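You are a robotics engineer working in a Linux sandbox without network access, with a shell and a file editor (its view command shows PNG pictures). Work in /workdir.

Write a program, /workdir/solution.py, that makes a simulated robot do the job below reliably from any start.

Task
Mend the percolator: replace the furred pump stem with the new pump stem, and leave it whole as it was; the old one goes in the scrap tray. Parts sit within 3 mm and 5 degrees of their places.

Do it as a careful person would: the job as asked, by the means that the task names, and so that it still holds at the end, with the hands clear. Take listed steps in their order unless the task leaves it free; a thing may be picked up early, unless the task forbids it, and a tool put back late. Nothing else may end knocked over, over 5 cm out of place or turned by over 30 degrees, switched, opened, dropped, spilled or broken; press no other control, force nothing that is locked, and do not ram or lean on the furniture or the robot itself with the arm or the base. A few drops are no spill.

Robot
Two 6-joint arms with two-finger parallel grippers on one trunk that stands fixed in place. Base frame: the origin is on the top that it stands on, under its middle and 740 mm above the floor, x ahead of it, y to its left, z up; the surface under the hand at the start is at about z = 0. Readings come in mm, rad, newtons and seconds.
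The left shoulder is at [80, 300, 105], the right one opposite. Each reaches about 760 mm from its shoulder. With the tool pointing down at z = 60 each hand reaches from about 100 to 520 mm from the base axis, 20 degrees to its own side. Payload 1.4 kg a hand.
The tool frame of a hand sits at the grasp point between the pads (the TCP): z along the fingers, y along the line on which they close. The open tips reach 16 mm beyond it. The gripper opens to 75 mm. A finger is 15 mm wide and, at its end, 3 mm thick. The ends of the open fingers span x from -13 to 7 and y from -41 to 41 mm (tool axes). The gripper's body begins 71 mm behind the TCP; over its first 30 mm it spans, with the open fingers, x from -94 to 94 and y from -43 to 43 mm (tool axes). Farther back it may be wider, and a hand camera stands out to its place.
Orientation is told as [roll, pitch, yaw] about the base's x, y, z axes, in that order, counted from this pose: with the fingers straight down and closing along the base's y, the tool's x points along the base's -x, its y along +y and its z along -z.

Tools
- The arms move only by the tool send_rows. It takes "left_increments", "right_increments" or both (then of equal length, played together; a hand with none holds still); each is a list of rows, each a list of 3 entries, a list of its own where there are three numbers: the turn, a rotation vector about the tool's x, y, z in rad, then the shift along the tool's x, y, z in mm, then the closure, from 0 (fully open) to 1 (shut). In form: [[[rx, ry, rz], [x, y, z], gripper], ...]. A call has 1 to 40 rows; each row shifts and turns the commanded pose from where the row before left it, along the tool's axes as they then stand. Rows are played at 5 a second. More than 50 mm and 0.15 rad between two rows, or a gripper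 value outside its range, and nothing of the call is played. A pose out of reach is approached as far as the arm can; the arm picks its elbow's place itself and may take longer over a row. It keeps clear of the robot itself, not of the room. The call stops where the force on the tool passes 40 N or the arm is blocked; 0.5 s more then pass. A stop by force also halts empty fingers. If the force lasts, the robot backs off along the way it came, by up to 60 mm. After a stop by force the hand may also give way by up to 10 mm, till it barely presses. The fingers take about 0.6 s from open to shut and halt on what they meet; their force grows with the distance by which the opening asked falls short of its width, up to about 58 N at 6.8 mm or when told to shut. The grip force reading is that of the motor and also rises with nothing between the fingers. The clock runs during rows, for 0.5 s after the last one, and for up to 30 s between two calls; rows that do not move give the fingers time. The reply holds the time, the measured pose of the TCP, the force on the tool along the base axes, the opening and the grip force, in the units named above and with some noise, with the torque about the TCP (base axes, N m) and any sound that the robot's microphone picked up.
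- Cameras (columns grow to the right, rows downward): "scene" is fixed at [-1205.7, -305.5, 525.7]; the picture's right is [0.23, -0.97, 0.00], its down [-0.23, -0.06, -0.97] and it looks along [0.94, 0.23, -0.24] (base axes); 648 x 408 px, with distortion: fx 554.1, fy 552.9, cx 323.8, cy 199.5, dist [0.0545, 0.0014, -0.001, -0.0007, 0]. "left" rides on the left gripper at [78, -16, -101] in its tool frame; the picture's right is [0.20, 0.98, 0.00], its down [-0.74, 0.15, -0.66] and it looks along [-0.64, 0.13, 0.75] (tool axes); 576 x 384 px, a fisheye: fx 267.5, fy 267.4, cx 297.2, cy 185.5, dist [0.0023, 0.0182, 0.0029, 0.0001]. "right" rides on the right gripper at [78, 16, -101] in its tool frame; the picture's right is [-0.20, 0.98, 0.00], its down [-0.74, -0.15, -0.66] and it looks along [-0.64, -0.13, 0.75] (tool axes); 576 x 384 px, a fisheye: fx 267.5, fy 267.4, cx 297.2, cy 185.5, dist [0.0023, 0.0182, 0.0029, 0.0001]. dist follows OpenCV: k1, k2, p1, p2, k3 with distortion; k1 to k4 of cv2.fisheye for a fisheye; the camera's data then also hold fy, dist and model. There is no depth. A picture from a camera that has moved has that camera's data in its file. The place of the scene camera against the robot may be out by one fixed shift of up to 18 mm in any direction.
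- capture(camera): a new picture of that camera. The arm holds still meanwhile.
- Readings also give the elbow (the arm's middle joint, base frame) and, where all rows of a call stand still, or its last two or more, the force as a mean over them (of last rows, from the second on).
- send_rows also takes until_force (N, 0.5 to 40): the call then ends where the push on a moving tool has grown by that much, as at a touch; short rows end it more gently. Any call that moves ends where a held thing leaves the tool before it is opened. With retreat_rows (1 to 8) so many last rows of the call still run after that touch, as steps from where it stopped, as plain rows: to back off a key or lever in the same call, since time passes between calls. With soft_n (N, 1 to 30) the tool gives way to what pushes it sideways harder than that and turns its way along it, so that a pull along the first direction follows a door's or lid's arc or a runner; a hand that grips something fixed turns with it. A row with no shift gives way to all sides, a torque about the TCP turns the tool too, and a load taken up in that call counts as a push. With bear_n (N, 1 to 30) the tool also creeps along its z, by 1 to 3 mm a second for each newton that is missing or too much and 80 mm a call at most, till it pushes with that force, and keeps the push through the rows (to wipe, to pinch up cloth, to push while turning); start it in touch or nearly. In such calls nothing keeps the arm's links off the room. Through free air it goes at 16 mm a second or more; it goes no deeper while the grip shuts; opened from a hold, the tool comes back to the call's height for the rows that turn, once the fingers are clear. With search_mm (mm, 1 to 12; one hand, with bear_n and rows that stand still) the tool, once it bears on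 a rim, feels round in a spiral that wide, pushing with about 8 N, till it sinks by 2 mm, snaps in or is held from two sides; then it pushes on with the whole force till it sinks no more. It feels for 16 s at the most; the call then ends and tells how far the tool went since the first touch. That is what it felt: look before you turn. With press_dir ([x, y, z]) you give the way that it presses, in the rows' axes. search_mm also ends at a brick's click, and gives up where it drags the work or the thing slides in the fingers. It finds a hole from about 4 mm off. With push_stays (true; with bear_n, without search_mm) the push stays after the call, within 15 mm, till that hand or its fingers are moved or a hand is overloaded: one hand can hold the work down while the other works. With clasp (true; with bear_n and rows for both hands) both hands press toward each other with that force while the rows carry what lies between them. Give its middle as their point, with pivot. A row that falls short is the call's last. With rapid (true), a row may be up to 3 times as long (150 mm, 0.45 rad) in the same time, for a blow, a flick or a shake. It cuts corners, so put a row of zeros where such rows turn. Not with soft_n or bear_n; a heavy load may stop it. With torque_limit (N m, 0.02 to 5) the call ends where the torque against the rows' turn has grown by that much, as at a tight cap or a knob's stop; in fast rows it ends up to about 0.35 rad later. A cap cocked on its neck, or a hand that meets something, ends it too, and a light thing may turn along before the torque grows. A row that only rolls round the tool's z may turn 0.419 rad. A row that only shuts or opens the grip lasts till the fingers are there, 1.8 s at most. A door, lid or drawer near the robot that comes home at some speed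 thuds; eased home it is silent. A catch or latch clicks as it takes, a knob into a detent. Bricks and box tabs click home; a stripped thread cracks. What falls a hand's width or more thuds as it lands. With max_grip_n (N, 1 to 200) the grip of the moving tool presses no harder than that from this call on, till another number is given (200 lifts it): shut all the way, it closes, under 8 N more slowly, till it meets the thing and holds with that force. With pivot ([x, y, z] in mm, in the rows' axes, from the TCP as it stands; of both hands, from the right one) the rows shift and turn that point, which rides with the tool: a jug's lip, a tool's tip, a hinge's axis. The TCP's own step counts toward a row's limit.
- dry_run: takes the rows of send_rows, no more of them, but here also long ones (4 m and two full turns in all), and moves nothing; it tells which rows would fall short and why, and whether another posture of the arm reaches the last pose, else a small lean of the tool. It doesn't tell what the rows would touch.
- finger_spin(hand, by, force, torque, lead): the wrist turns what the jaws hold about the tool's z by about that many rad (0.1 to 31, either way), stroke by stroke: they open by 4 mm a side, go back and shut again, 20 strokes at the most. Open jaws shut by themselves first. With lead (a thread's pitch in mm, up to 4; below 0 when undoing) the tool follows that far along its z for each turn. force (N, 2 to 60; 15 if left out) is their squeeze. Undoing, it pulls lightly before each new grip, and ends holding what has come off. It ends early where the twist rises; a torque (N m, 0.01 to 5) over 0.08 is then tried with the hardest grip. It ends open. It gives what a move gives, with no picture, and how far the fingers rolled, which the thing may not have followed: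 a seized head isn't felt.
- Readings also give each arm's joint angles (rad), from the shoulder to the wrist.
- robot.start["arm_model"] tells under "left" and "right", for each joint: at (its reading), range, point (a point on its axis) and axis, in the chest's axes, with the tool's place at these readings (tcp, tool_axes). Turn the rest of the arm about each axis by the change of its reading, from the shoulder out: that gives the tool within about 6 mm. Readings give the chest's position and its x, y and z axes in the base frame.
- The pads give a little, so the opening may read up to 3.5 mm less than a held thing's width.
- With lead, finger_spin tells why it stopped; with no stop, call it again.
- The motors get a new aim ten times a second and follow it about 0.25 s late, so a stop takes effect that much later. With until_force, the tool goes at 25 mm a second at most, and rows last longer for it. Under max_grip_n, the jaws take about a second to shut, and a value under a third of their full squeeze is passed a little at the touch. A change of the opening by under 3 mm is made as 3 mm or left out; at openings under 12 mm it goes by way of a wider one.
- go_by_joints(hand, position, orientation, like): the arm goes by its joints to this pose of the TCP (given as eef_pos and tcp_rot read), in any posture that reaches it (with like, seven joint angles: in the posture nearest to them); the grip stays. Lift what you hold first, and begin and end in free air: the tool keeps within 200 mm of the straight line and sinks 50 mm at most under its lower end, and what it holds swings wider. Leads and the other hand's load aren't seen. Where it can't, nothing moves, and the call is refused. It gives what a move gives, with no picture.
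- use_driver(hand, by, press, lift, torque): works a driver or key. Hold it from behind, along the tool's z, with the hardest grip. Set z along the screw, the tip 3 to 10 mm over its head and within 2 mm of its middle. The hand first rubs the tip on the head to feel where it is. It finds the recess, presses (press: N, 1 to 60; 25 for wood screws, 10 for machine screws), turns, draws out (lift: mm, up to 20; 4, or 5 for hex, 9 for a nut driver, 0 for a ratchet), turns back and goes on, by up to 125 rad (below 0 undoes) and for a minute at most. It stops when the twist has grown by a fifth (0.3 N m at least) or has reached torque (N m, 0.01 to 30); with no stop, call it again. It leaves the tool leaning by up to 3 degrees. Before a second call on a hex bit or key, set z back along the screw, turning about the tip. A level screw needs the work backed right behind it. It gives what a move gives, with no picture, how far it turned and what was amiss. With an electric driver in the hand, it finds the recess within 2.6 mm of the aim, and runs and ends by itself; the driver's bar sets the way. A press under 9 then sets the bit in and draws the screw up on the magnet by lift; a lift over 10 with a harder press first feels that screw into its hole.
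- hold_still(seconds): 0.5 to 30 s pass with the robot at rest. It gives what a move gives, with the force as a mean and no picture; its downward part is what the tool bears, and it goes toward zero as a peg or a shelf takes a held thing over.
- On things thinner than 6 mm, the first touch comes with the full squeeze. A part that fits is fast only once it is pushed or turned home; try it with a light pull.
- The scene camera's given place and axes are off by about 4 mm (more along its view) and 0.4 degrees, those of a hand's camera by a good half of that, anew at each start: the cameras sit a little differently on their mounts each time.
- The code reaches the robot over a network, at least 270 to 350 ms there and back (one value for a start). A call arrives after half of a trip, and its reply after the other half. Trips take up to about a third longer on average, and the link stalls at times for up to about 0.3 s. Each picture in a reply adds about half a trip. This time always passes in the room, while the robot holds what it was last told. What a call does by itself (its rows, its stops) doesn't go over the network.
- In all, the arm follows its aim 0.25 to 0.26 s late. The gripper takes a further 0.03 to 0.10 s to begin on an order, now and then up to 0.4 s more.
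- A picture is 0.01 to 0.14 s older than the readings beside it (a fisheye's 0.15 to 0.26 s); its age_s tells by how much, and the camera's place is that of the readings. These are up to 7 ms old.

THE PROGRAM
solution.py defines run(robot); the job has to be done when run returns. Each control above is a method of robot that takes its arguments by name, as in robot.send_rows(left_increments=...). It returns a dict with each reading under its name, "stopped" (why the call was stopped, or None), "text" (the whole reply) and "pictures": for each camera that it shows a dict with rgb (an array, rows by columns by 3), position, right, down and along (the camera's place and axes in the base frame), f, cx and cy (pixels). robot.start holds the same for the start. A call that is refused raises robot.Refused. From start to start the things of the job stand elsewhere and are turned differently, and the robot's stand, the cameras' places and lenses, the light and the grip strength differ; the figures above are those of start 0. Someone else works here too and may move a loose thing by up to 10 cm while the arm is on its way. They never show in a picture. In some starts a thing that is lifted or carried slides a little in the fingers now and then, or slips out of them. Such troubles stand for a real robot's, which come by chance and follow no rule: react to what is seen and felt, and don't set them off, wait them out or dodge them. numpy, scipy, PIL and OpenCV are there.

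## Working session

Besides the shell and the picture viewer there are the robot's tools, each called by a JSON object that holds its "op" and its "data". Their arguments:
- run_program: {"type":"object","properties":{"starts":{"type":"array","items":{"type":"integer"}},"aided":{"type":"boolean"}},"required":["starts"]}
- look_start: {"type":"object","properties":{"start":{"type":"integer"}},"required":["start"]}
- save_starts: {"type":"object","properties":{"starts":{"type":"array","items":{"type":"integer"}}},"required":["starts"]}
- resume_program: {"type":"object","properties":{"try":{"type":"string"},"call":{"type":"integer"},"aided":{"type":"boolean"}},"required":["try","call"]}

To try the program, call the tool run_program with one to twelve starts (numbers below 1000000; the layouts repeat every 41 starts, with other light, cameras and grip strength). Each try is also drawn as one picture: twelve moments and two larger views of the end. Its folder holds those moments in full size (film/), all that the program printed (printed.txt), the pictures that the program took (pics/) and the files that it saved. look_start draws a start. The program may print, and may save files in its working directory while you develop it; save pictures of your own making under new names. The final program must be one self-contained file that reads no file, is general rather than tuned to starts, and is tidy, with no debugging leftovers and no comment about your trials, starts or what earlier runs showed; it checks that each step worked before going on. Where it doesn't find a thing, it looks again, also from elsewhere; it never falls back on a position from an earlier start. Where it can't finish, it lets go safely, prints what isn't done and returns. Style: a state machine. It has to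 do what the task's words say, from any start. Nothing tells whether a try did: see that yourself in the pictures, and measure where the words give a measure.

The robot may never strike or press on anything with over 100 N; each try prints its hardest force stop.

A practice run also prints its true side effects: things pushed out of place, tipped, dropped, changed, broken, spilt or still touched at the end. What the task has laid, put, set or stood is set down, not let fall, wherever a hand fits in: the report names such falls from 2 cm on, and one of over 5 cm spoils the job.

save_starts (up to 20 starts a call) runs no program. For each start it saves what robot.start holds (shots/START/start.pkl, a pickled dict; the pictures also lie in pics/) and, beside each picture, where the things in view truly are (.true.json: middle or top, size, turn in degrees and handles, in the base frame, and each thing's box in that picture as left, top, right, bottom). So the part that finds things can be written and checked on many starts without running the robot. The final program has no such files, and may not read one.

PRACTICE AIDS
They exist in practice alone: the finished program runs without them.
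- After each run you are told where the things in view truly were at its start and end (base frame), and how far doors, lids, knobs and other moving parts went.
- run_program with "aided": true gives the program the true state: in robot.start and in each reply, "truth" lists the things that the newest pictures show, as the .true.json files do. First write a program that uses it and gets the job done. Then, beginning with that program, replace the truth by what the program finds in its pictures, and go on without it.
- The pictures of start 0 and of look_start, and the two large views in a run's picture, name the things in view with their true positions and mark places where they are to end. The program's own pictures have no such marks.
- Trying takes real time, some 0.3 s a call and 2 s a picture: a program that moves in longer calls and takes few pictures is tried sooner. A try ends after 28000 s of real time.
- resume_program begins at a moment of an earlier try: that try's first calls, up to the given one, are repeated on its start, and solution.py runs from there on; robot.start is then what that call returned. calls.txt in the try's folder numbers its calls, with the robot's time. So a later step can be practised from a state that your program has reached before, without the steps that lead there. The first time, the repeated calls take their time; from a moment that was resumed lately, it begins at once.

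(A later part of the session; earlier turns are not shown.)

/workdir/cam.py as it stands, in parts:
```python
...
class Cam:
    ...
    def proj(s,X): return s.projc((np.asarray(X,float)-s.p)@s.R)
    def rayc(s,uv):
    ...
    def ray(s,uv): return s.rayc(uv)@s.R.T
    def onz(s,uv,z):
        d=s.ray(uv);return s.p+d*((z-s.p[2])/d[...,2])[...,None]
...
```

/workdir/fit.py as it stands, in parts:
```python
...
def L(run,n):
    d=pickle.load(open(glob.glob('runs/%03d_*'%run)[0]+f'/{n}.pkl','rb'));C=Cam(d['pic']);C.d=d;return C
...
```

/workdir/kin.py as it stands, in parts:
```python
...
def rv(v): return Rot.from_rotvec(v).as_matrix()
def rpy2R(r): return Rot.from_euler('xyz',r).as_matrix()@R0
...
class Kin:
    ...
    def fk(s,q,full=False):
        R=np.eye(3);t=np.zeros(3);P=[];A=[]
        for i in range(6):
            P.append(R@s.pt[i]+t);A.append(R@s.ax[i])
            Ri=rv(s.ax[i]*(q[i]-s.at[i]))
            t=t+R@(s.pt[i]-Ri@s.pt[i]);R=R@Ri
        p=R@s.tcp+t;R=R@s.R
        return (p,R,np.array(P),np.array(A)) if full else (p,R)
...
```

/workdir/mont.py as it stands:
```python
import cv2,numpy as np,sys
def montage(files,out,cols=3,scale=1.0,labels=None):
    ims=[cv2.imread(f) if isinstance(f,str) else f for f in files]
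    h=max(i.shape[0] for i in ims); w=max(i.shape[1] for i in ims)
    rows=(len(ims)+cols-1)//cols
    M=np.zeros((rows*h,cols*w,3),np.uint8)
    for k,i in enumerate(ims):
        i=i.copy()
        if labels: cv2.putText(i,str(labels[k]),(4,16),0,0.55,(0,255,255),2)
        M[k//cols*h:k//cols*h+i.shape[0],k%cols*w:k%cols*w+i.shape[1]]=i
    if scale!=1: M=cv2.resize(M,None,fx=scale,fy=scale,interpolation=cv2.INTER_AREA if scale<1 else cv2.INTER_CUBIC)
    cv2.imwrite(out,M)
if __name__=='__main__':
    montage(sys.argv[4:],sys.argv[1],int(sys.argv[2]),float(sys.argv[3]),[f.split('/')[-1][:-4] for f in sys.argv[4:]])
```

{"op": "run_program", "data": {"starts": [2,6,28], "aided": true}}

```text
start 2: the program ran to its end; ended at 102 s after 88 calls; force stops 0; side effects: none; picture: runs/011_start2/film.png
truly, at the start (base frame, mm): percolator pot middle [288.0, 59.0, 63.0], turned -61.0 degrees; new pump stem middle [74.0, -111.0, 69.0], turned 42.0 degrees; percolator lid middle [285.0, 65.0, 143.0], turned -61.0 degrees; perc scrap top [367.0, -269.0, 4.0], turned 36.0 degrees; scrap tray middle [367.0, -269.0, 14.0], turned 36.0 degrees; percolator leaflet middle [620.0, -65.0, 133.0], turned -97.0 degrees; coffee can middle [720.0, -500.0, 70.0], turned -100.0 degrees
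truly, at the end (base frame, mm): percolator pot middle [288.0, 59.0, 63.0], turned -61.0 degrees; new pump stem middle [74.0, -111.0, 69.0], turned 42.0 degrees; spreader plate middle [285.0, 65.0, 122.0], turned -61.0 degrees; percolator lid middle [285.0, 65.0, 143.0], turned -61.0 degrees; furred pump stem middle [285.0, 65.0, 73.0], turned -61.0 degrees; perc scrap top [367.0, -269.0, 4.0], turned 36.0 degrees; scrap tray middle [367.0, -269.0, 14.0], turned 36.0 degrees
1] [  0.2 -24.9  44.8] F [0.0, -1.1, -0.7] w 75.0 0.0 
54  r t 61.8 cmd [ 201.4 -158.6  230. ] [ -0. -20.  45.] meas [201.1, -159.9, 229.6] [ -0.1 -20.1  44.8] F [-0.4, 0.4, 0.2] w 75.0 0.0 
56  r t 63.7 cmd [ 201.4 -158.6  280. ] [  0. -35.  45.] meas [200.2, -161.7, 278.0] [ -0.1 -34.7  45. ] F [-0.3, 0.4, -0.9] w 75.0 0.1 
58  r t 66.1 cmd [293.3 -66.7 290. ] [  0. -40.  45.] meas [294.4, -67.6, 288.6] [  0.1 -39.6  45.1] F [0.0, -0.4, -0.9] w 75.0 0.2 
60  r t 68.3 cmd [342.8 -17.2 230. ] [  0. -35.  45.] meas [343.6, -16.5, 229.9] [ -0.1 -35.   45.3] F [-1.3, -1.0, 0.0] w 75.0 0.1 
62  r t 70.2 cmd [342.8 -17.2 230. ] [  0. -50.  45.] meas [342.8, -17.9, 229.1] [ -0.2 -50.   45.1] F [0.8, 0.5, 0.6] w 75.0 0.1 
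64  r t 72.6 cmd [ 345.8 -135.   230. ] [-13.1 -21.5  62.5] meas [343.2, -132.5, 230.2] [-13.1 -21.6  62.7] F [-0.5, -0.3, -0.9] w 75.0 0.1 
66  r t 75.7 cmd [ 345.8 -135.   230. ] [ 13.1 -21.5  -2.5] meas [346.5, -134.6, 229.3] [ 12.9 -21.5  -2.4] F [0.9, 0.6, 0.0] w 75.0 0.1 
68  r t 78.3 cmd [ 345.8 -135.   230. ] [-20. -30.  30.] meas [344.9, -134.7, 229.2] [-19.6 -29.9  29.8] F [0.4, -0.3, 0.9] w 75.0 0.1 
70  r t 80.8 cmd [ 345.8 -135.   230. ] [ 20. -30.  30.] meas [345.4, -133.8, 230.1] [ 19.9 -30.   29.8] F [-1.8, -0.2, -0.2] w 75.0 0.1 
72  r t 82.8 cmd [ 293.8 -165.   230. ] [ -0. -25.  30.] meas [295.1, -163.2, 229.8] [ -0.1 -24.9  30.2] F [0.5, -0.1, 0.3] w 75.0 0.0 
74  r t 84.6 cmd [ 293.8 -165.   205. ] [  0. -15.  30.] meas [294.3, -162.7, 205.7] [  0.  -15.3  30.2] F [-1.2, -1.7, -1.2] w 75.0 0.1 
76  r t 86.8 cmd [ 325.9 -253.1  205. ] [ -8.7 -12.2  45.9] meas [324.1, -254.5, 204.7] [ -8.7 -12.   45.7] F [0.3, 0.1, -0.1] w 75.0 0.1 
78  r t 89.7 cmd [ 257.  -265.3  200. ] [  5.2 -14.1 -10.6] meas [256.8, -265.4, 200.2] [  5.  -14.2 -10.4] F [0.0, 0.1, 0.5] w 75.0 0.0 
80  r t 92.3 cmd [ 320. -300.  120.] [-5.  -8.6 30.4] meas [319.8, -298.1, 120.9] [-4.7 -8.6 30.3] F [-0.1, 0.0, -0.4] w 75.0 0.0 
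82  r t 94.2 cmd [ 320. -300.   60.] [ -9.1 -23.4  21.9] meas [318.4, -300.2, 61.5] [ -8.8 -23.1  22.4] F [0.6, 0.4, 0.8] w 75.0 0.1 
84  r t 96.2 cmd [ 320. -300.   60.] [-16.  -37.2  25.4] meas [319.2, -300.1, 61.1] [-15.4 -36.8  25.4] F [0.2, -0.6, 0.8] w 75.0 0.0 
86  r t 98.8 cmd [ 330. -300.  230.] [  0. -25.   0.] meas [330.5, -301.3, 229.7] [ -0.4 -25.    0.5] F [-0.6, -0.3, -0.2] w 75.0 0.0 
88  r t 101.6 cmd [ 250. -400.  230.] [  0.  -25.  -27.8] meas [250.0, -400.1, 231.0] [ -0.3 -25.1 -27.6] F [0.1, 0.1, 0.1] w 75.0 0.2

start 6: the program ran to its end; ended at 102 s after 88 calls; force stops 0; side effects: none; picture: runs/011_start6/film.png
truly, at the start (base frame, mm): percolator pot middle [321.0, 145.0, 63.0], turned -55.0 degrees; new pump stem middle [216.0, -125.0, 69.0], turned 72.0 degrees; percolator lid middle [318.0, 150.0, 143.0], turned -55.0 degrees; perc scrap top [400.0, -200.0, 4.0], turned -90.0 degrees; scrap tray middle [400.0, -200.0, 14.0], turned -90.0 degrees; percolator leaflet middle [588.0, 142.0, 133.0], turned -98.0 degrees; coffee can middle [720.0, -400.0, 70.0], turned -100.0 degrees
truly, at the end (base frame, mm): percolator pot middle [321.0, 145.0, 63.0], turned -55.0 degrees; new pump stem middle [216.0, -125.0, 69.0], turned 72.0 degrees; spreader plate middle [318.0, 150.0, 122.0], turned -55.0 degrees; percolator lid middle [318.0, 150.0, 143.0], turned -55.0 degrees; furred pump stem middle [318.0, 150.0, 73.0], turned -55.0 degrees; perc scrap top [400.0, -200.0, 4.0], turned -90.0 degrees; scrap tray middle [400.0, -200.0, 14.0], turned -90.0 degrees; percolator leaflet middle [588.0, 142.0, 133.0], turned -98.0 degrees
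.1] [  0.2 -25.2  44.7] F [0.4, -0.2, 0.6] w 75.0 0.0 
54  r t 61.9 cmd [ 201.4 -158.6  230. ] [ -0. -20.  45.] meas [203.0, -158.9, 230.6] [  0.2 -20.3  44.7] F [0.0, 1.0, 1.0] w 75.0 0.2 
56  r t 63.8 cmd [ 201.4 -158.6  280. ] [  0. -35.  45.] meas [200.8, -159.1, 279.0] [ -0.2 -34.7  45.1] F [0.3, 0.5, -1.6] w 75.0 0.1 
58  r t 66.2 cmd [293.3 -66.7 290. ] [  0. -40.  45.] meas [292.0, -66.4, 288.7] [  0.1 -39.8  45. ] F [-0.5, -1.0, -1.6] w 75.0 0.1 
60  r t 68.4 cmd [342.8 -17.2 230. ] [  0. -35.  45.] meas [341.2, -16.8, 229.6] [  0.2 -35.   44.8] F [-0.5, -1.3, -0.3] w 75.0 0.0 
62  r t 70.4 cmd [342.8 -17.2 230. ] [  0. -50.  45.] meas [342.5, -17.1, 229.9] [  0.2 -49.8  44.7] F [0.3, 0.4, 0.2] w 75.0 0.1 
64  r t 72.8 cmd [ 345.8 -135.   230. ] [-13.1 -21.5  62.5] meas [344.5, -134.6, 231.2] [-12.7 -21.6  62.4] F [-0.4, -1.0, -1.7] w 75.0 0.1 
66  r t 76.0 cmd [ 345.8 -135.   230. ] [ 13.1 -21.5  -2.5] meas [345.2, -135.0, 229.9] [ 12.9 -21.5  -2.2] F [0.6, -0.9, 0.4] w 75.0 0.0 
68  r t 78.6 cmd [ 345.8 -135.   230. ] [-20. -30.  30.] meas [345.5, -134.2, 230.1] [-19.8 -30.1  29.7] F [0.8, 0.3, 1.0] w 75.0 0.0 
70  r t 81.3 cmd [ 345.8 -135.   230. ] [ 20. -30.  30.] meas [346.1, -135.3, 231.1] [ 20.1 -30.3  29.5] F [0.2, 0.2, -1.1] w 75.0 0.0 
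72  r t 83.2 cmd [ 293.8 -165.   230. ] [ -0. -25.  30.] meas [294.5, -164.3, 229.0] [  0.2 -25.1  30. ] F [1.3, 0.1, 0.9] w 75.0 0.0 
74  r t 85.2 cmd [ 293.8 -165.   205. ] [  0. -15.  30.] meas [293.5, -165.0, 204.3] [  0.2 -15.1  29.8] F [-0.3, 0.0, -0.6] w 75.0 0.0 
76  r t 87.3 cmd [ 325.9 -253.1  205. ] [ -8.7 -12.2  45.9] meas [324.8, -253.1, 203.6] [ -8.4 -12.3  45.8] F [1.3, 0.0, 1.2] w 75.0 0.1 
78  r t 90.2 cmd [ 257.  -265.3  200. ] [  5.2 -14.1 -10.6] meas [257.2, -264.7, 200.8] [  5.1 -14.2 -10.5] F [-1.5, -0.7, -1.4] w 75.0 0.0 
80  r t 92.7 cmd [ 320. -300.  120.] [-5.  -8.6 30.4] meas [318.1, -299.0, 121.8] [-4.8 -8.5 30.2] F [-0.9, -0.7, -1.1] w 75.0 0.1 
82  r t 94.7 cmd [ 320. -300.   60.] [ -9.1 -23.4  21.9] meas [319.7, -300.1, 61.0] [ -9.  -23.   22.2] F [1.0, -0.3, 0.7] w 75.0 0.1 
84  r t 96.8 cmd [ 320. -300.   60.] [-16.  -37.2  25.4] meas [319.5, -300.3, 61.2] [-15.7 -36.9  25.4] F [1.2, 0.0, 0.2] w 75.0 0.1 
86  r t 99.3 cmd [ 330. -300.  230.] [  0. -25.   0.] meas [330.2, -300.7, 229.9] [ -0.2 -24.9   0.3] F [-0.5, -0.3, -0.9] w 75.0 0.0 
88  r t 102.0 cmd [ 250. -400.  230.] [  0.  -25.  -27.8] meas [248.4, -399.9, 229.1] [ -0.2 -25.1 -27.8] F [1.2, -0.4, 0.5] w 75.0 0.1

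start 28: the program ran to its end; ended at 103 s after 88 calls; force stops 0; side effects: none; picture: runs/011_start28/film.png
truly, at the start (base frame, mm): percolator pot middle [286.0, 56.0, 63.0], turned -84.0 degrees; new pump stem middle [226.0, -169.0, 69.0], turned 87.0 degrees; percolator lid middle [285.0, 62.0, 143.0], turned -84.0 degrees; perc scrap top [400.0, -300.0, 4.0], turned -90.0 degrees; scrap tray middle [400.0, -300.0, 14.0], turned -90.0 degrees; percolator leaflet middle [635.0, 153.0, 133.0], turned -86.0 degrees; coffee can middle [720.0, -500.0, 70.0], turned -100.0 degrees
truly, at the end (base frame, mm): percolator pot middle [286.0, 56.0, 63.0], turned -84.0 degrees; new pump stem middle [226.0, -169.0, 69.0], turned 87.0 degrees; spreader plate middle [285.0, 62.0, 122.0], turned -84.0 degrees; percolator lid middle [285.0, 62.0, 143.0], turned -84.0 degrees; furred pump stem middle [285.0, 62.0, 73.0], turned -84.0 degrees; perc scrap top [400.0, -300.0, 4.0], turned -90.0 degrees; scrap tray middle [400.0, -300.0, 14.0], turned -90.0 degrees
29.6] [  0.2 -25.   44.9] F [0.3, -0.2, 1.7] w 75.0 0.2 
54  r t 62.4 cmd [ 201.4 -158.6  230. ] [ -0. -20.  45.] meas [200.7, -158.3, 230.0] [  0.  -20.2  45.1] F [0.4, -0.7, 0.5] w 75.0 0.1 
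56  r t 64.3 cmd [ 201.4 -158.6  280. ] [  0. -35.  45.] meas [200.2, -158.7, 279.2] [  0.3 -34.9  44.9] F [0.9, -0.3, -0.7] w 75.0 0.0 
58  r t 66.8 cmd [293.3 -66.7 290. ] [  0. -40.  45.] meas [292.5, -68.1, 290.3] [  0.1 -39.8  44.8] F [-0.7, -1.0, -1.9] w 75.0 0.1 
60  r t 68.9 cmd [342.8 -17.2 230. ] [  0. -35.  45.] meas [341.6, -17.5, 229.0] [  0.1 -34.9  44.8] F [1.1, 1.0, 1.0] w 75.0 0.1 
62  r t 70.9 cmd [342.8 -17.2 230. ] [  0. -50.  45.] meas [342.0, -16.1, 229.3] [  0.5 -49.8  44.5] F [1.5, 0.3, 0.4] w 75.0 0.1 
64  r t 73.2 cmd [ 345.8 -135.   230. ] [-13.1 -21.5  62.5] meas [346.8, -135.7, 229.4] [-13.  -21.6  62.4] F [-1.3, -0.2, -1.3] w 75.0 0.0 
66  r t 76.5 cmd [ 345.8 -135.   230. ] [ 13.1 -21.5  -2.5] meas [345.6, -135.4, 229.4] [ 13.  -21.6  -2.2] F [1.0, 1.3, 0.4] w 75.0 0.1 
68  r t 79.1 cmd [ 345.8 -135.   230. ] [-20. -30.  30.] meas [345.2, -134.5, 229.7] [-20.  -29.9  29.8] F [0.3, 0.5, 0.7] w 75.0 0.0 
70  r t 81.7 cmd [ 345.8 -135.   230. ] [ 20. -30.  30.] meas [345.7, -134.9, 230.5] [ 19.9 -30.   30. ] F [-1.1, -0.2, -1.7] w 75.0 0.0 
72  r t 83.7 cmd [ 293.8 -165.   230. ] [ -0. -25.  30.] meas [295.0, -165.5, 229.9] [  0.  -25.2  30.4] F [1.0, 0.3, 0.2] w 75.0 0.1 
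74  r t 85.4 cmd [ 293.8 -165.   205. ] [  0. -15.  30.] meas [293.9, -164.5, 205.5] [  0.  -15.4  30. ] F [1.0, 0.0, 0.3] w 75.0 0.0 
76  r t 87.6 cmd [ 325.9 -253.1  205. ] [ -8.7 -12.2  45.9] meas [324.5, -252.6, 203.2] [ -8.6 -12.2  45.9] F [-0.7, 0.3, 0.4] w 75.0 0.0 
78  r t 90.5 cmd [ 257.  -265.3  200. ] [  5.2 -14.1 -10.6] meas [256.9, -265.4, 200.4] [  5.1 -14.2 -10.6] F [0.0, -0.6, -0.2] w 75.0 0.1 
80  r t 93.1 cmd [ 320. -300.  120.] [-5.  -8.6 30.4] meas [318.7, -298.9, 120.6] [-4.7 -8.8 30.1] F [0.5, -0.8, 0.1] w 75.0 0.1 
82  r t 95.1 cmd [ 320. -300.   60.] [ -9.1 -23.4  21.9] meas [319.6, -298.1, 60.1] [ -8.8 -23.2  21.9] F [1.0, -0.3, -0.7] w 75.0 0.0 
84  r t 97.1 cmd [ 320. -300.   60.] [-16.  -37.2  25.4] meas [319.7, -299.1, 60.1] [-15.6 -37.1  25.3] F [0.1, -0.6, 0.6] w 75.0 0.1 
86  r t 99.8 cmd [ 330. -300.  230.] [  0. -25.   0.] meas [329.3, -299.4, 230.6] [  0.  -25.2   0.2] F [-1.0, -0.2, -1.9] w 75.0 0.0 
88  r t 102.5 cmd [ 250. -400.  230.] [  0.  -25.  -27.8] meas [248.0, -399.6, 230.6] [ -0.2 -25.3 -27.6] F [0.3, -1.1, 0.0] w 75.0 0.1
```

```bash
cd /workdir; cat > sfm.py <<'E'
import sys,time
from fit import *
from scipy.sparse import lil_matrix
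def load(run,h):
    V=[]
    for f in sorted(glob.glob(f'{run}/k*_{h}.pkl')):
        d=pickle.load(open(f,'rb'));C=Cam(d['pic']);C.d=d;l=d['last']
        C.q=np.array(l[h+'_joint angles'])[Kin.J];C.tp=np.array(l[h+'_eef_pos']);C.tR=rpy2R(l[h+'_tcp_rot']);V.append(C)
    return V
def tracks(V):
    G=np.array([cv2.cvtColor(C.rgb,cv2.COLOR_RGB2GRAY) for C in V])
    dark=(np.percentile(G,85,axis=0)<0.6*np.median(G)+25)&(G.std(0)<18)
    mask=(cv2.dilate(cv2.morphologyEx(dark.astype(np.uint8),cv2.MORPH_OPEN,np.ones((3,3))),np.ones((13,13)))==0).astype(np.uint8)*255
    cv2.imwrite('v/mask.png',mask)
    sift=cv2.SIFT_create(1500,contrastThreshold=0.02,enable_precise_upscale=True)
    for C,g in zip(V,G):
        kp,C.des=sift.detectAndCompute(g,mask);C.uv=np.array([k.pt for k in kp]);C.rc=C.rayc(C.uv)
    par={}
    def find(a):
        while par.setdefault(a,a)!=a:a=par[a]
        return a
    bf=cv2.BFMatcher()
    for i,A in enumerate(V):
        for j in range(i+1,len(V)):
            B=V[j]
            if A.R[:,2]@B.R[:,2]<0.75: continue
            m=np.array([(a.queryIdx,a.trainIdx) for a,b in bf.knnMatch(A.des,B.des,k=2) if a.distance<0.7*b.distance]).reshape(-1,2)
            if len(m)<20: continue
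            a=A.rc[m[:,0]];b=B.rc[m[:,1]];ok=(a[:,2]>.3)&(b[:,2]>.3);m=m[ok];a=a[ok];b=b[ok]
            E,inl=cv2.findEssentialMat(a[:,:2]/a[:,2:],b[:,:2]/b[:,2:],np.eye(3),cv2.RANSAC,0.999,0.003)
            if inl is None or inl.sum()<15: continue
            for x,y in m[inl.ravel()>0]: par[find((i,x))]=find((j,y))
    T={}
    for k in list(par): T.setdefault(find(k),[]).append(k)
    return [t for t in T.values() if len(t)>=3 and len({i for i,_ in t})==len(t)]
def tri(P,D,ti,n):
    A=np.eye(3)-D[:,:,None]*D[:,None];M=np.zeros((n,3,3));b=np.zeros((n,3))
    np.add.at(M,ti,A);np.add.at(b,ti,np.einsum('nij,nj->ni',A,P))
    return np.linalg.solve(M+1e-9*np.eye(3),b[...,None])[...,0]
def resid(ps,Rs,vi,ti,rc,n):
    P=ps[vi];D=np.einsum('nij,nj->ni',Rs[vi],rc);X=tri(P,D,ti,n)
    v=X[ti]-P;v/=np.linalg.norm(v,axis=1)[:,None];return np.cross(v,D)*267,X
def model_poses(K,V,x):
    ps=[];Rs=[];tp=[]
    for C in V:
        p0,R0_,P,A=K.fk(C.q,True)
        pts=np.array([(P[1]+P[2])/2,(P[2]+P[3])/2,P[3],(P[5]+p0)/2]);ms=np.array([1.2,.9,.7,.7]);first=[1,2,3,5]
        tau=np.array([sum(A[j]@np.cross(pts[k]-P[j],[0,0,-9.8*ms[k]])/1000 for k in range(4) if first[k]>=j) for j in range(6)])
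        dq=x[:6].copy()
        if len(x)>12: dq[1:5]+=x[12:16]*tau[1:5]
        if len(x)>16: dq+=x[16:22]*(C.q-K.at)
        p1,R1=K.fk(C.q+dq);dR=R1@R0_.T
        Rm=C.tR@rv(x[6:9])@C.tR.T
        ps.append(C.tp+(p1-p0)+dR@(C.p-C.tp+C.tR@x[9:12]));Rs.append(dR@Rm@C.R)
    return np.array(ps),np.array(Rs)
if __name__=='__main__':
  for run in sys.argv[1:]:
    st=pickle.load(open(run+'/start.pkl','rb'))
    for h in ('left','right'):
        V=load(run,h);T=tracks(V);K=Kin(st['arm_model'][h],np.array([0,0,105.]))
        vi=np.array([i for t in T for i,_ in t]);ti=np.array([k for k,t in enumerate(T) for _ in t]);rc=np.array([V[i].rc[j] for t in T for i,j in t]);n=len(T)
        print(run,h,'tracks',n,'obs',len(vi),np.bincount(vi))
        keep=np.ones(len(vi),bool)
        for nx in (12,16,22):
            sig=np.r_[[.06]*6,[.004]*3,[2]*3,[.02]*4,[.03]*6][:nx]
            f=lambda x:np.r_[resid(*model_poses(K,V,x),vi,ti,rc,n)[0].ravel(),0.3*x/sig]
            x=np.zeros(nx)
            for fs in (3,.7): x=least_squares(f,x,loss='cauchy',f_scale=fs,x_scale=sig,max_nfev=15).x
            r,X=resid(*model_poses(K,V,x),vi,ti,rc,n);e=np.linalg.norm(r,axis=1)
            print('  ',nx,'med %.2f'%np.median(e),'dq',np.degrees(x[:6]).round(2),np.degrees(x[6:9]).round(2),x[9:12].round(1),np.degrees(x[12:16]).round(2),x[16:].round(3))
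            if nx==16: x16=x
        ps,Rs=model_poses(K,V,x16);nv=len(V)
        def g(y):
            y=y.reshape(nv,6);return np.r_[resid(ps+y[:,:3],Rot.from_rotvec(y[:,3:]).as_matrix()@Rs,vi,ti,rc,n)[0].ravel(),(0.3*y/[3,3,3,.02,.02,.02]).ravel()]
        y=least_squares(g,np.zeros(nv*6),loss='cauchy',f_scale=.7,x_scale=np.tile([1,1,1,.003,.003,.003],nv),max_nfev=12).x
        e=np.linalg.norm(g(y)[:3*len(vi)].reshape(-1,3),axis=1);y=y.reshape(nv,6)
        print('   free med %.2f'%np.median(e),'pose dev mm',y[:,:3].std(0).round(2),'deg',np.degrees(y[:,3:].std(0)).round(2))
        pickle.dump((ps+y[:,:3],Rot.from_rotvec(y[:,3:]).as_matrix()@Rs,x16),open(f'{run}/free_{h}.pk','wb'))
E
time python3 sfm.py runs/011_start2 runs/011_start6 runs/011_start28
```

```text
runs/011_start2 left tracks 756 obs 4091 [174 176 298 175 137 191 275 278 257 202 194 250 248 295 210 157 168  93
  84  43 186]
   12 med 0.45 dq [ 4.56  1.13  0.04  1.81 -0.71 16.29] [ 0.23 -0.15 15.39] [ 1.5 33.8 -0.8] [] []
   16 med 0.40 dq [ 4.34  0.1   0.32  1.96 -0.72 19.1 ] [ 0.14  0.04 18.14] [-1.2 38.8  1.6] [0.07 0.05 0.33 0.92] []
   22 med 0.39 dq [ 4.68 -2.15  1.54  1.97 -0.71  8.39] [0.13 0.   7.44] [-0.1 15.3  2. ] [ 0.41 -0.33  0.15  0.43] [-0.004 -0.05  -0.001 -0.007 -0.005 -0.005]
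   free med 0.24 pose dev mm [1.77 1.41 2.18] deg [0.14 0.22 0.2 ]
runs/011_start2 right tracks 555 obs 2647 [122 158 173 159 125 151 167 121 115 137 103 147 152 204 156 113 126  58
  19  20 121]
   12 med 0.45 dq [ 12.78   1.06  -1.08   4.48   0.94 -18.09] [-0.08 -0.03 18.34] [-10.8  37.5  -4.1] [] []
   16 med 0.45 dq [ 9.91  0.63 -1.35  4.51  0.89 -3.25] [-0.07  0.09  3.49] [-1.3  6.9 -1.7] [0.02 0.1  0.2  0.67] []
   22 med 0.43 dq [ 9.66 -5.64  1.81  4.48  0.87 -0.39] [-0.02  0.09  0.64] [-1.3  1.1 -2.1] [ 0.8  -0.55 -0.22 -0.42] [-0.    -0.107 -0.005 -0.009 -0.011 -0.002]
   free med 0.28 pose dev mm [0.77 0.96 2.19] deg [0.1  0.42 0.13]
runs/011_start6 left tracks 542 obs 2674 [138 133 187 177 116 153 190 160 148 162  92 159 150 185 153 102  76  23
  13  30 127]
   12 med 0.52 dq [-14.26   0.76  -0.96   3.87  -0.66   1.48] [ 0.07 -0.11  0.  ] [ 0.4  1.4 -1.8] [] []
   16 med 0.48 dq [-1.58 -0.05 -1.05  3.92 -0.61  1.12] [ 0.11 -0.   -0.38] [-1.2  1.3  1.6] [0.05 0.09 0.45 0.89] []
   22 med 0.44 dq [ -1.88  -2.97   0.51   3.45  -0.55 -15.51] [  0.23   0.35 -16.96] [ -9.5 -32.8   0.2] [ 0.55 -0.46  0.56  3.82] [-0.002 -0.062  0.01   0.001  0.031 -0.008]
   free med 0.21 pose dev mm [0.91 1.14 1.36] deg [0.1  0.25 0.16]
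runs/011_start6 right tracks 687 obs 3722 [239 176 198 263 223 225 227 172 188 217 160 172 224 208 167 112 216  70
  22  16 227]
   12 med 0.46 dq [ 3.34  1.37 -0.56  1.19 -1.01 -0.55] [ 0.04  0.19 -0.24] [ 5.7  1.9 -5.5] [] []
   16 med 0.44 dq [ 5.21  0.56  1.05  0.53 -1.   16.64] [  0.08   0.25 -17.43] [  4.6 -36.7  -2.9] [ 0.05 -0.12  0.53  0.62] []
   22 med 0.42 dq [ 5.46 -2.83  2.44  0.7  -0.99 32.31] [  0.12   0.27 -33.1 ] [ -5.  -70.3  -1.6] [ 0.57 -0.63  0.91  0.07] [ 0.003 -0.058  0.014  0.004 -0.006 -0.005]
   free med 0.27 pose dev mm [1.48 1.73 1.38] deg [0.08 0.26 0.1 ]
runs/011_start28 left tracks 907 obs 4642 [209 178 284 324 224 252 358 314 288 285 165 265 310 293 259 172  95  44
  47  79 197]
   12 med 0.48 dq [19.79  0.36  0.18  2.65 -2.28 -2.98] [-0.16  0.09 -0.4 ] [-3.4 -1.  -6.4] [] []
   16 med 0.44 dq [17.46 -0.24 -0.32  2.81 -2.19 -3.  ] [-0.04  0.23 -0.42] [-4.8 -0.2 -3.9] [0.04 0.12 0.43 0.53] []
   22 med 0.41 dq [18.94 -1.11  0.83  2.3  -2.19 -2.8 ] [-0.02  0.37 -0.22] [-5.1  0.9 -4.5] [ 0.22 -0.18  0.32  2.11] [-0.007 -0.03  -0.003 -0.007  0.016 -0.004]
   free med 0.20 pose dev mm [0.86 0.72 1.61] deg [0.11 0.32 0.14]
runs/011_start28 right tracks 579 obs 2779 [136 149 146 170 183 182 151 162 150 150 144  96 143 153 141  76 131  86
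  54  48 128]
   12 med 0.51 dq [ 0.33  0.68 -0.54 -2.27 -0.25  0.53] [ 0.17 -0.3   0.01] [ 2.3  1.7 -5.3] [] []
   16 med 0.49 dq [ 0.92 -0.27 -0.39 -2.21 -0.29  0.46] [ 0.21 -0.06  0.07] [ 0.1  1.8 -2.6] [0.05 0.08 0.3  0.58] []
   22 med 0.48 dq [ 1.19 -0.27  0.06 -1.89 -0.29  0.46] [ 0.22 -0.13  0.08] [-1.4  1.8 -2.6] [-0.01  0.01 -0.15 -0.23] [-0.001  0.    -0.008 -0.013 -0.009 -0.002]
   free med 0.26 pose dev mm [0.71 0.55 0.81] deg [0.07 0.11 0.1 ]
real	2m35.933s
user	3m37.714s
sys	0m1.569s
```

```bash
cd /workdir; ls -l --time-style=full-iso runs/011_start*/start.pkl runs/011_start*/printed.txt | awk '{print $7,$9}'; python3 -c "
from fit import *
from mont import *
for s in range(0,41,5):
    d=pickle.load(open(f'shots/{s}/start.pkl','rb'))
    for h in ('left','right'):
        C=Cam(d['pictures'][h]);p=np.array(d[h+'_eef_pos']);R=rpy2R(d[h+'_tcp_rot'])
        K=Kin(d['arm_model'][h],np.array([0,0,105.]));
        print(s,h[0],(R.T@(C.p-p)).round(1),(R.T@C.R[:,2]).round(3),C.f,C.c,C.k,C.rgb.shape[:2])
S=[1,3,7,10,13,16,18,19,22,25,27,30,32,33,37,40]
montage([cv2.imread(f'shots/{s}/pics/000_'+('left' if i%2 else 'right')+'.png')[::-1,::-1] for i,s in enumerate(S)],'v/m.png',4,.7,S)
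"
```

```text
19:25:46.865636202 runs/011_start2/printed.txt
19:22:41.260814267 runs/011_start2/start.pkl
19:25:41.616082797 runs/011_start28/printed.txt
19:22:41.260814267 runs/011_start28/start.pkl
19:25:45.108065535 runs/011_start6/printed.txt
19:22:41.995229376 runs/011_start6/start.pkl
0 l [  79.5  -16.1 -100.9] [-0.643  0.135  0.754] [267.5 267.4] [297.2 185.5] [0.0023 0.0182 0.0029 0.0001] (384, 576)
0 r [  77.8   16.2 -100. ] [-0.643 -0.131  0.755] [267.5 267.4] [297.2 185.5] [0.0023 0.0182 0.0029 0.0001] (384, 576)
5 l [  77.   -16.  -101.1] [-0.642  0.134  0.755] [267.5 267.4] [297.2 185.5] [0.0023 0.0182 0.0029 0.0001] (384, 576)
5 r [  78.7   16.6 -100.3] [-0.643 -0.133  0.754] [267.5 267.4] [297.2 185.5] [0.0023 0.0182 0.0029 0.0001] (384, 576)
10 l [  79.9  -15.6 -100.8] [-0.644  0.135  0.753] [267.5 267.4] [297.2 185.5] [0.0023 0.0182 0.0029 0.0001] (384, 576)
10 r [ 77.7  16.1 -99.7] [-0.644 -0.133  0.753] [267.5 267.4] [297.2 185.5] [0.0023 0.0182 0.0029 0.0001] (384, 576)
15 l [ 75.3 -15.1 -98.7] [-0.644  0.134  0.754] [267.5 267.4] [297.2 185.5] [0.0023 0.0182 0.0029 0.0001] (384, 576)
15 r [ 78.6  16.  -99.8] [-0.643 -0.132  0.754] [267.5 267.4] [297.2 185.5] [0.0023 0.0182 0.0029 0.0001] (384, 576)
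20 l [  76.9  -17.3 -100.6] [-0.642  0.136  0.755] [267.5 267.4] [297.2 185.5] [0.0023 0.0182 0.0029 0.0001] (384, 576)
20 r [  78.2   16.7 -100. ] [-0.643 -0.131  0.755] [267.5 267.4] [297.2 185.5] [0.0023 0.0182 0.0029 0.0001] (384, 576)
25 l [  79.3  -17.1 -100.7] [-0.645  0.134  0.753] [267.5 267.4] [297.2 185.5] [0.0023 0.0182 0.0029 0.0001] (384, 576)
25 r [  77.8   16.1 -100.3] [-0.644 -0.131  0.753] [267.5 267.4] [297.2 185.5] [0.0023 0.0182 0.0029 0.0001] (384, 576)
30 l [  79.1  -15.2 -100.9] [-0.643  0.133  0.754] [267.5 267.4] [297.2 185.5] [0.0023 0.0182 0.0029 0.0001] (384, 576)
30 r [  77.9   15.8 -100.2] [-0.644 -0.134  0.754] [267.5 267.4] [297.2 185.5] [0.0023 0.0182 0.0029 0.0001] (384, 576)
35 l [  78.2  -15.  -100.7] [-0.643  0.133  0.754] [267.5 267.4] [297.2 185.5] [0.0023 0.0182 0.0029 0.0001] (384, 576)
35 r [  77.9   15.4 -100. ] [-0.642 -0.133  0.755] [267.5 267.4] [297.2 185.5] [0.0023 0.0182 0.0029 0.0001] (384, 576)
40 l [  79.5  -16.2 -100.8] [-0.645  0.133  0.752] [267.5 267.4] [297.2 185.5] [0.0023 0.0182 0.0029 0.0001] (384, 576)
40 r [  77.6   16.1 -100.2] [-0.643 -0.133  0.754] [267.5 267.4] [297.2 185.5] [0.0023 0.0182 0.0029 0.0001] (384, 576)
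```

View /workdir/v/m.png

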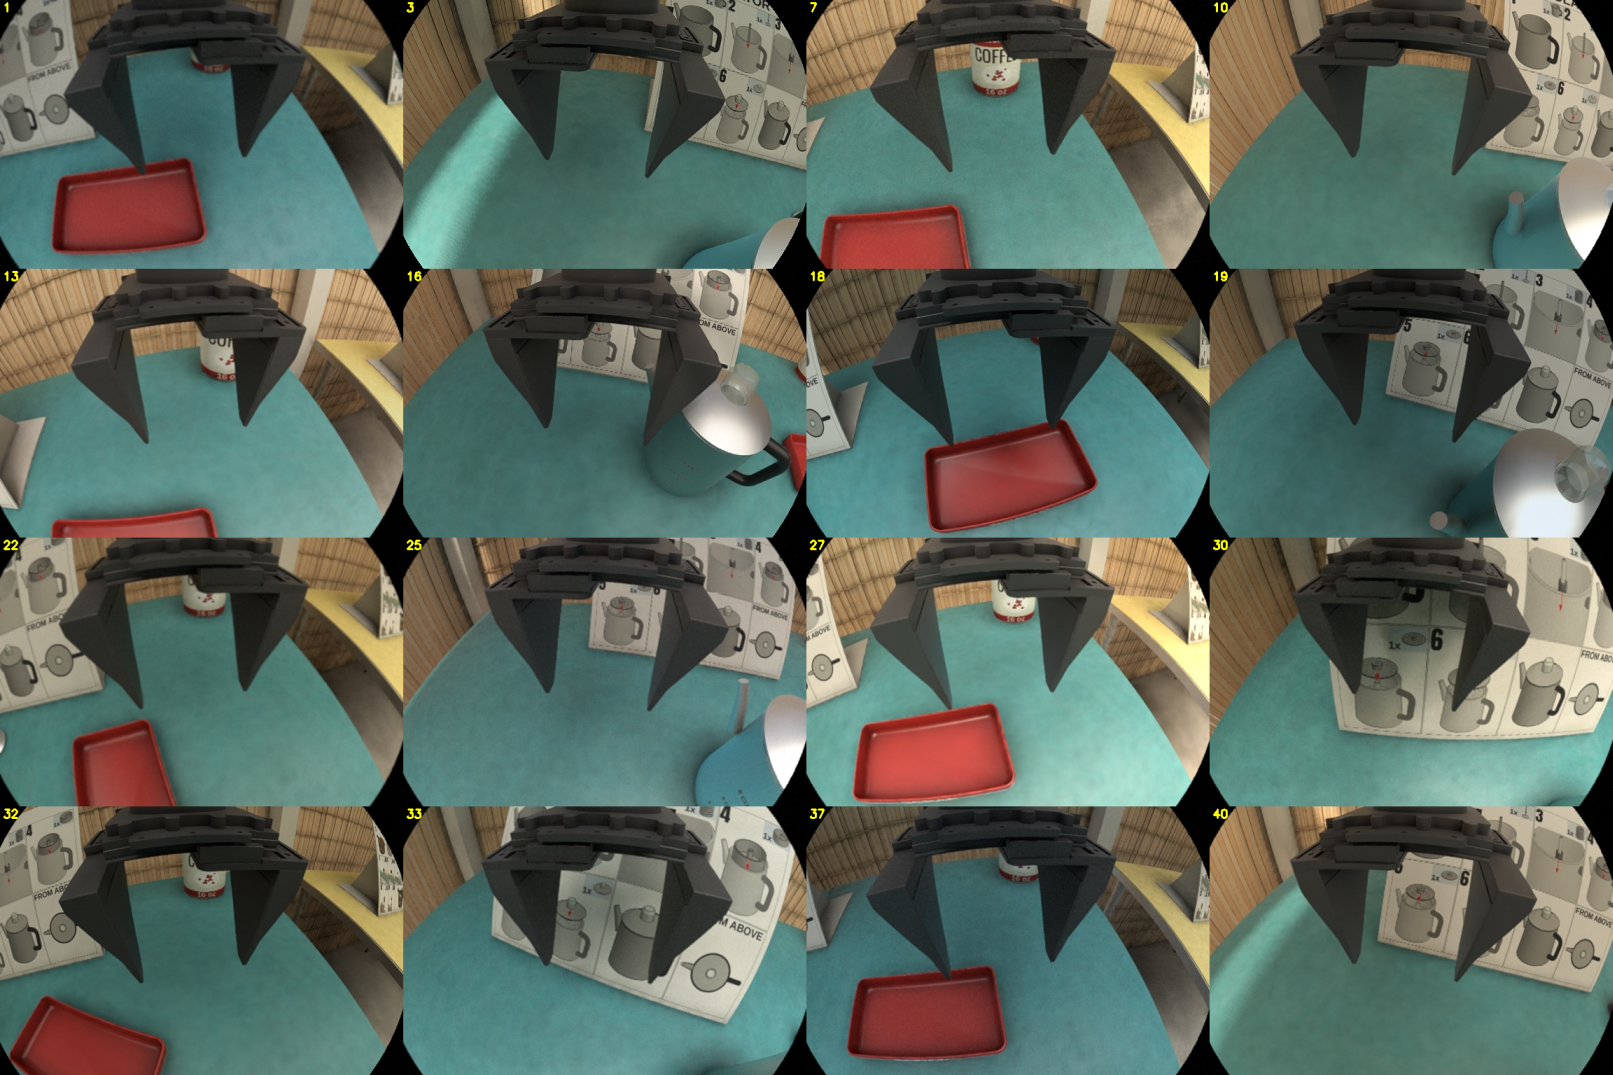

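```bash
cd /workdir; python3 -c "
from sfm import *
from mont import *
for run in ('runs/011_start2','runs/011_start6','runs/011_start28'):
  st=pickle.load(open(run+'/start.pkl','rb'))
  for h in ('left','right'):
    V=load(run,h);K=Kin(st['arm_model'][h],np.array([0,0,105.]))
    m=np.array([C.tR.T@(C.p-C.tp) for C in V]);a=np.array([Rot.from_matrix(C.tR.T@C.R).as_rotvec() for C in V])
    e=np.array([K.fk(C.q)[0]-C.tp for C in V]);er=np.array([Rot.from_matrix(K.fk(C.q)[1]@C.tR.T).as_rotvec() for C in V])
    print(h,m.mean(0).round(2),m.std(0).round(2),a.mean(0).round(4),a.std(0).round(4),'fk',e.mean(0).round(2),e.std(0).round(2),np.degrees(er.std(0)).round(2))
O=[]
for h in ('left','right'):
    G=[]
    for s in range(41):
        i=pickle.load(open(f'shots/{s}/start.pkl','rb'))['pictures'][h]['rgb'].astype(np.float32);G.append(i/np.median(i)*100)
    M=np.median(G,0).clip(0,255);M=255*(M/255)**.7
    im=cv2.resize(M.astype(np.uint8)[100:384,90:510,::-1],None,fx=2.2,fy=2.2,interpolation=cv2.INTER_CUBIC)
    for x in range(100,510,20): cv2.line(im,(int((x-90+.5)*2.2),0),(int((x-90+.5)*2.2),8),(0,255,255));cv2.putText(im,str(x),(int((x-90)*2.2)-12,20),0,.4,(0,255,255))
    for y in range(120,384,20): cv2.line(im,(0,int((y-100+.5)*2.2)),(8,int((y-100+.5)*2.2)),(0,255,255));cv2.putText(im,str(y),(10,int((y-100)*2.2)+5),0,.4,(0,255,255))
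    O.append(im)
montage(O,'v/m.png',2)
"
```

```text
left [  78.64  -17.25 -101.19] [0.37 0.35 0.33] [-0.5993 -0.4874  1.3042] [0.0012 0.0008 0.0008] fk [0.02 0.15 0.03] [0.15 0.17 0.28] [0.05 0.06 0.05]
right [ 78.05  16.27 -99.89] [0.26 0.35 0.21] [-0.5151 -0.6325  1.6904] [0.0018 0.0013 0.001 ] fk [-0.06 -0.03 -0.01] [0.22 0.26 0.25] [0.05 0.07 0.07]
left [  78.91  -15.5  -101.06] [0.36 0.39 0.28] [-0.6008 -0.487   1.3034] [0.0013 0.0014 0.0012] fk [-0.03  0.01 -0.12] [0.21 0.21 0.26] [0.05 0.05 0.07]
right [  78.41   15.86 -100.13] [0.24 0.22 0.22] [-0.5155 -0.6322  1.6888] [0.001  0.0011 0.0008] fk [-0.14 -0.03 -0.01] [0.21 0.25 0.23] [0.05 0.06 0.06]
left [  80.44  -16.69 -100.1 ] [0.25 0.39 0.17] [-0.6004 -0.4907  1.3031] [0.0013 0.0014 0.0011] fk [-0.05  0.06 -0.03] [0.22 0.17 0.24] [0.05 0.06 0.06]
right [  78.27   15.89 -100.03] [0.23 0.19 0.19] [-0.5145 -0.6342  1.6886] [0.001  0.001  0.0009] fk [-0.06 -0.09 -0.07] [0.19 0.19 0.22] [0.04 0.06 0.07]
```

View /workdir/v/m.png

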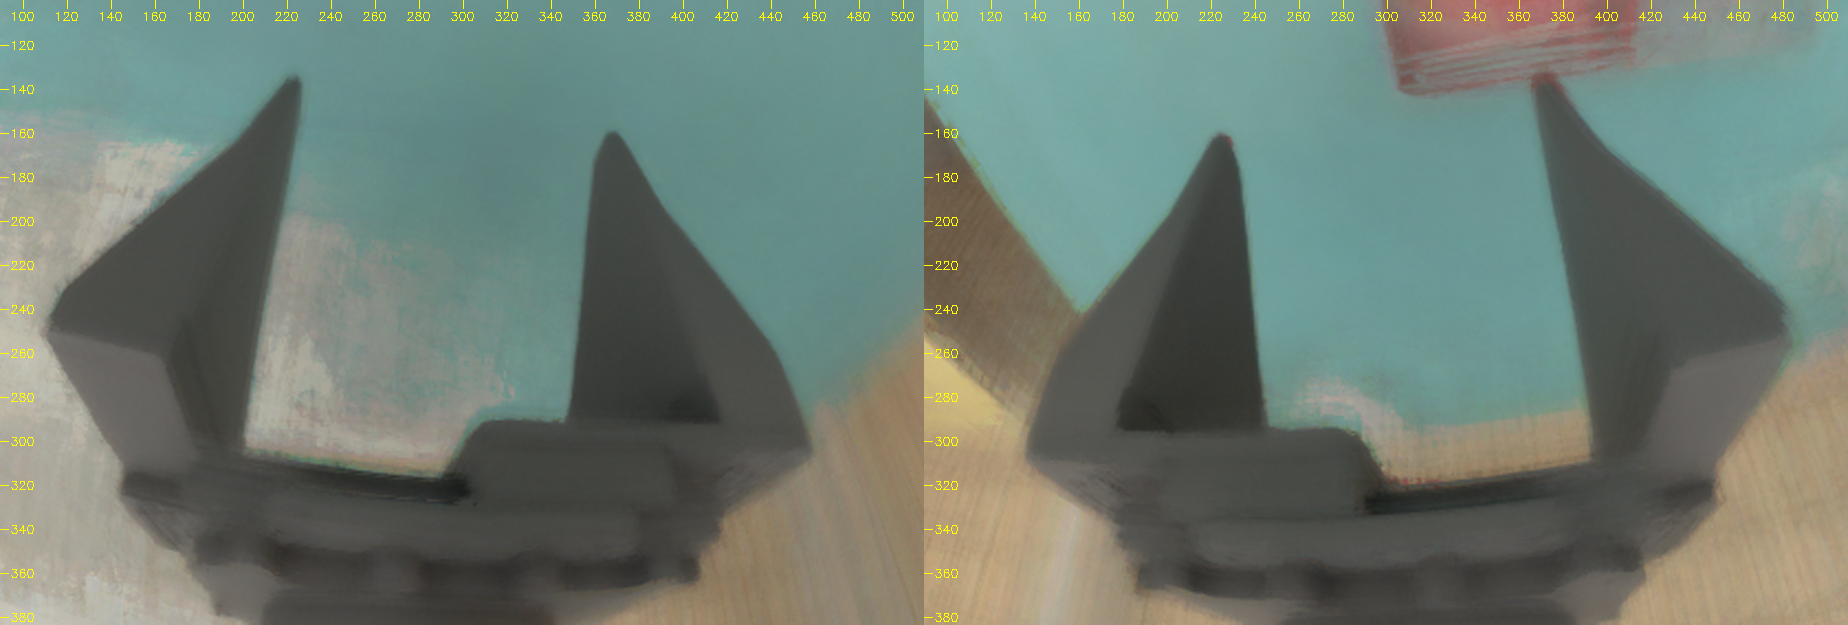

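```bash
cd /workdir
cat > tips.py <<'E'
from fit import *
from mont import *
np.set_printoptions(suppress=True,linewidth=150)
for h in ('left','right'):
    G=[];M=[];A=[]
    for s in range(41):
        d=pickle.load(open(f'shots/{s}/start.pkl','rb'));C=Cam(d['pictures'][h]);p=np.array(d[h+'_eef_pos']);R=rpy2R(d[h+'_tcp_rot'])
        M.append(R.T@(C.p-p));A.append(Rot.from_matrix(R.T@C.R).as_rotvec())
        i=C.rgb.astype(np.float32).max(2);G.append(i/np.median(i)*100)
    C.p=np.mean(M,0);C.R=rv(np.mean(A,0));print(h,C.p,np.std(M,0),np.mean(A,0),np.std(A,0))
    G=np.array(G);med=np.median(G,0)
    for t in ([(224,134),(368,159)] if h=='left' else [(225,160),(371,133)]):
        x0,y0=t[0]-30,t[1]-15
        T=med[y0:y0+50,x0:x0+60].astype(np.float32)
        for it in range(3):
            S=[];W=[]
            for g in G:
                g=g.astype(np.float32);lo=np.percentile(g[y0:y0+50,x0:x0+60],10);hi=np.percentile(g[y0:y0+50,x0:x0+60],60)
                g=np.clip((g-lo)/(hi-lo),0,1).astype(np.float32)
                w=np.array([[1,0,x0],[0,1,y0]],np.float32)
                try: cc,w=cv2.findTransformECC(T,g,w,cv2.MOTION_TRANSLATION)
                except: continue
                if cc>.93: S.append(w[:,2]-[x0,y0]);W.append((g,w))
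            m=np.mean(S,0)
            T=np.mean([cv2.warpAffine(g,w-np.c_[np.zeros((2,2)),m].astype(np.float32),(60,50),flags=cv2.INTER_LINEAR|cv2.WARP_INVERSE_MAP) for g,w in W],0).astype(np.float32)
        B=cv2.resize(T,None,fx=10,fy=10,interpolation=cv2.INTER_CUBIC)<.5
        c=max(cv2.findContours(B.astype(np.uint8),cv2.RETR_EXTERNAL,cv2.CHAIN_APPROX_NONE)[0],key=len)
        c=(cv2.approxPolyDP(c,3.5,True)[:,0]+.5)/10-.5+[x0,y0]
        top=c[c[:,1].argmin()];d=C.ray(top);y=39*np.sign(d[1]+C.p[1]/130)
        print(' n',len(S),'sd',np.std(S,0).round(2),'tip3d',(C.p+d*(y-C.p[1])/d[1]).round(1),'z16',C.onz(top,16).round(1),c.round(1).tolist())
E
python3 tips.py; python3 -c "
from fit import *
from mont import *
O=[]
for r,n in [(6,'a2_left'),(6,'a5_left'),(10,'e2_left'),(7,'b1_right'),(7,'b3_right')]:
    C=L(r,n);h=n.split('_')[1];l=C.d['last'];p=np.array(l[h+'_eef_pos']);R=rpy2R(l[h+'_tcp_rot']);w=l[h+'_width']/2
    im=(255*(C.rgb[:,:,::-1]/255.)**.6).astype(np.uint8).copy()
    for s,xx in ((-1,27),(1,10)):
        if h=='right': s=-s
        V=np.array([(5,0,16),(5,3,16),(-4,0,16),(7,0,0),(7,6,0),(-13,0,0),(xx,0,-60),(xx,24,-60),(-70,0,-60),(xx,24,-75),(xx,0,-75)],float);V[:,1]=s*(V[:,1]+w)
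        u=C.proj(p+V@R.T);cv2.polylines(im,[cv2.convexHull(u.astype(np.int32))],True,(0,0,255))
    O.append(im[100:,80:520])
montage(O,'v/m.png',3,1.4)"
```

```text
left [  78.38361582  -16.01956152 -100.75278652] [1.07078653 0.92634742 0.38612247] [-0.59968565 -0.48785293  1.30366242] [0.00135407 0.00135458 0.00107457]
 n 35 sd [2.67 2.94] tip3d [  7.7 -39.   13.2] z16 [  6.  -39.6  16. ] [[226.2, 134.2], [224.6, 133.2], [223.2, 133.0], [221.0, 134.4], [199.8, 160.8], [195.6, 165.0], [193.6, 166.2], [193.6, 168.4], [222.8, 168.4], [226.2, 149.4], [227.0, 136.2]]
 n 41 sd [2.37 2.66] tip3d [ 6.2 39.  15.7] z16 [ 6.  39.2 16. ] [[366.2, 159.2], [360.2, 173.0], [357.8, 193.4], [391.6, 193.4], [371.8, 160.0], [371.0, 159.0], [369.2, 158.4]]
right [  78.05429453   16.13529433 -100.0442836 ] [0.31640637 0.36837142 0.18744146] [-0.5150077  -0.63227741  1.68953492] [0.00102774 0.00126644 0.00099053]
 n 34 sd [2.29 3.03] tip3d [  6.1 -39.   14.5] z16 [  5.2 -39.7  16. ] [[226.8, 160.6], [224.0, 160.2], [222.2, 161.2], [202.8, 194.4], [235.6, 194.4], [233.6, 175.4], [228.2, 162.4]]
 n 37 sd [3.01 3.24] tip3d [ 6.9 39.  13.4] z16 [ 5.3 39.5 16. ] [[368.0, 135.4], [367.0, 136.8], [367.6, 150.0], [370.8, 167.4], [399.4, 167.4], [394.0, 161.8], [373.8, 136.2], [371.0, 134.4]]
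```

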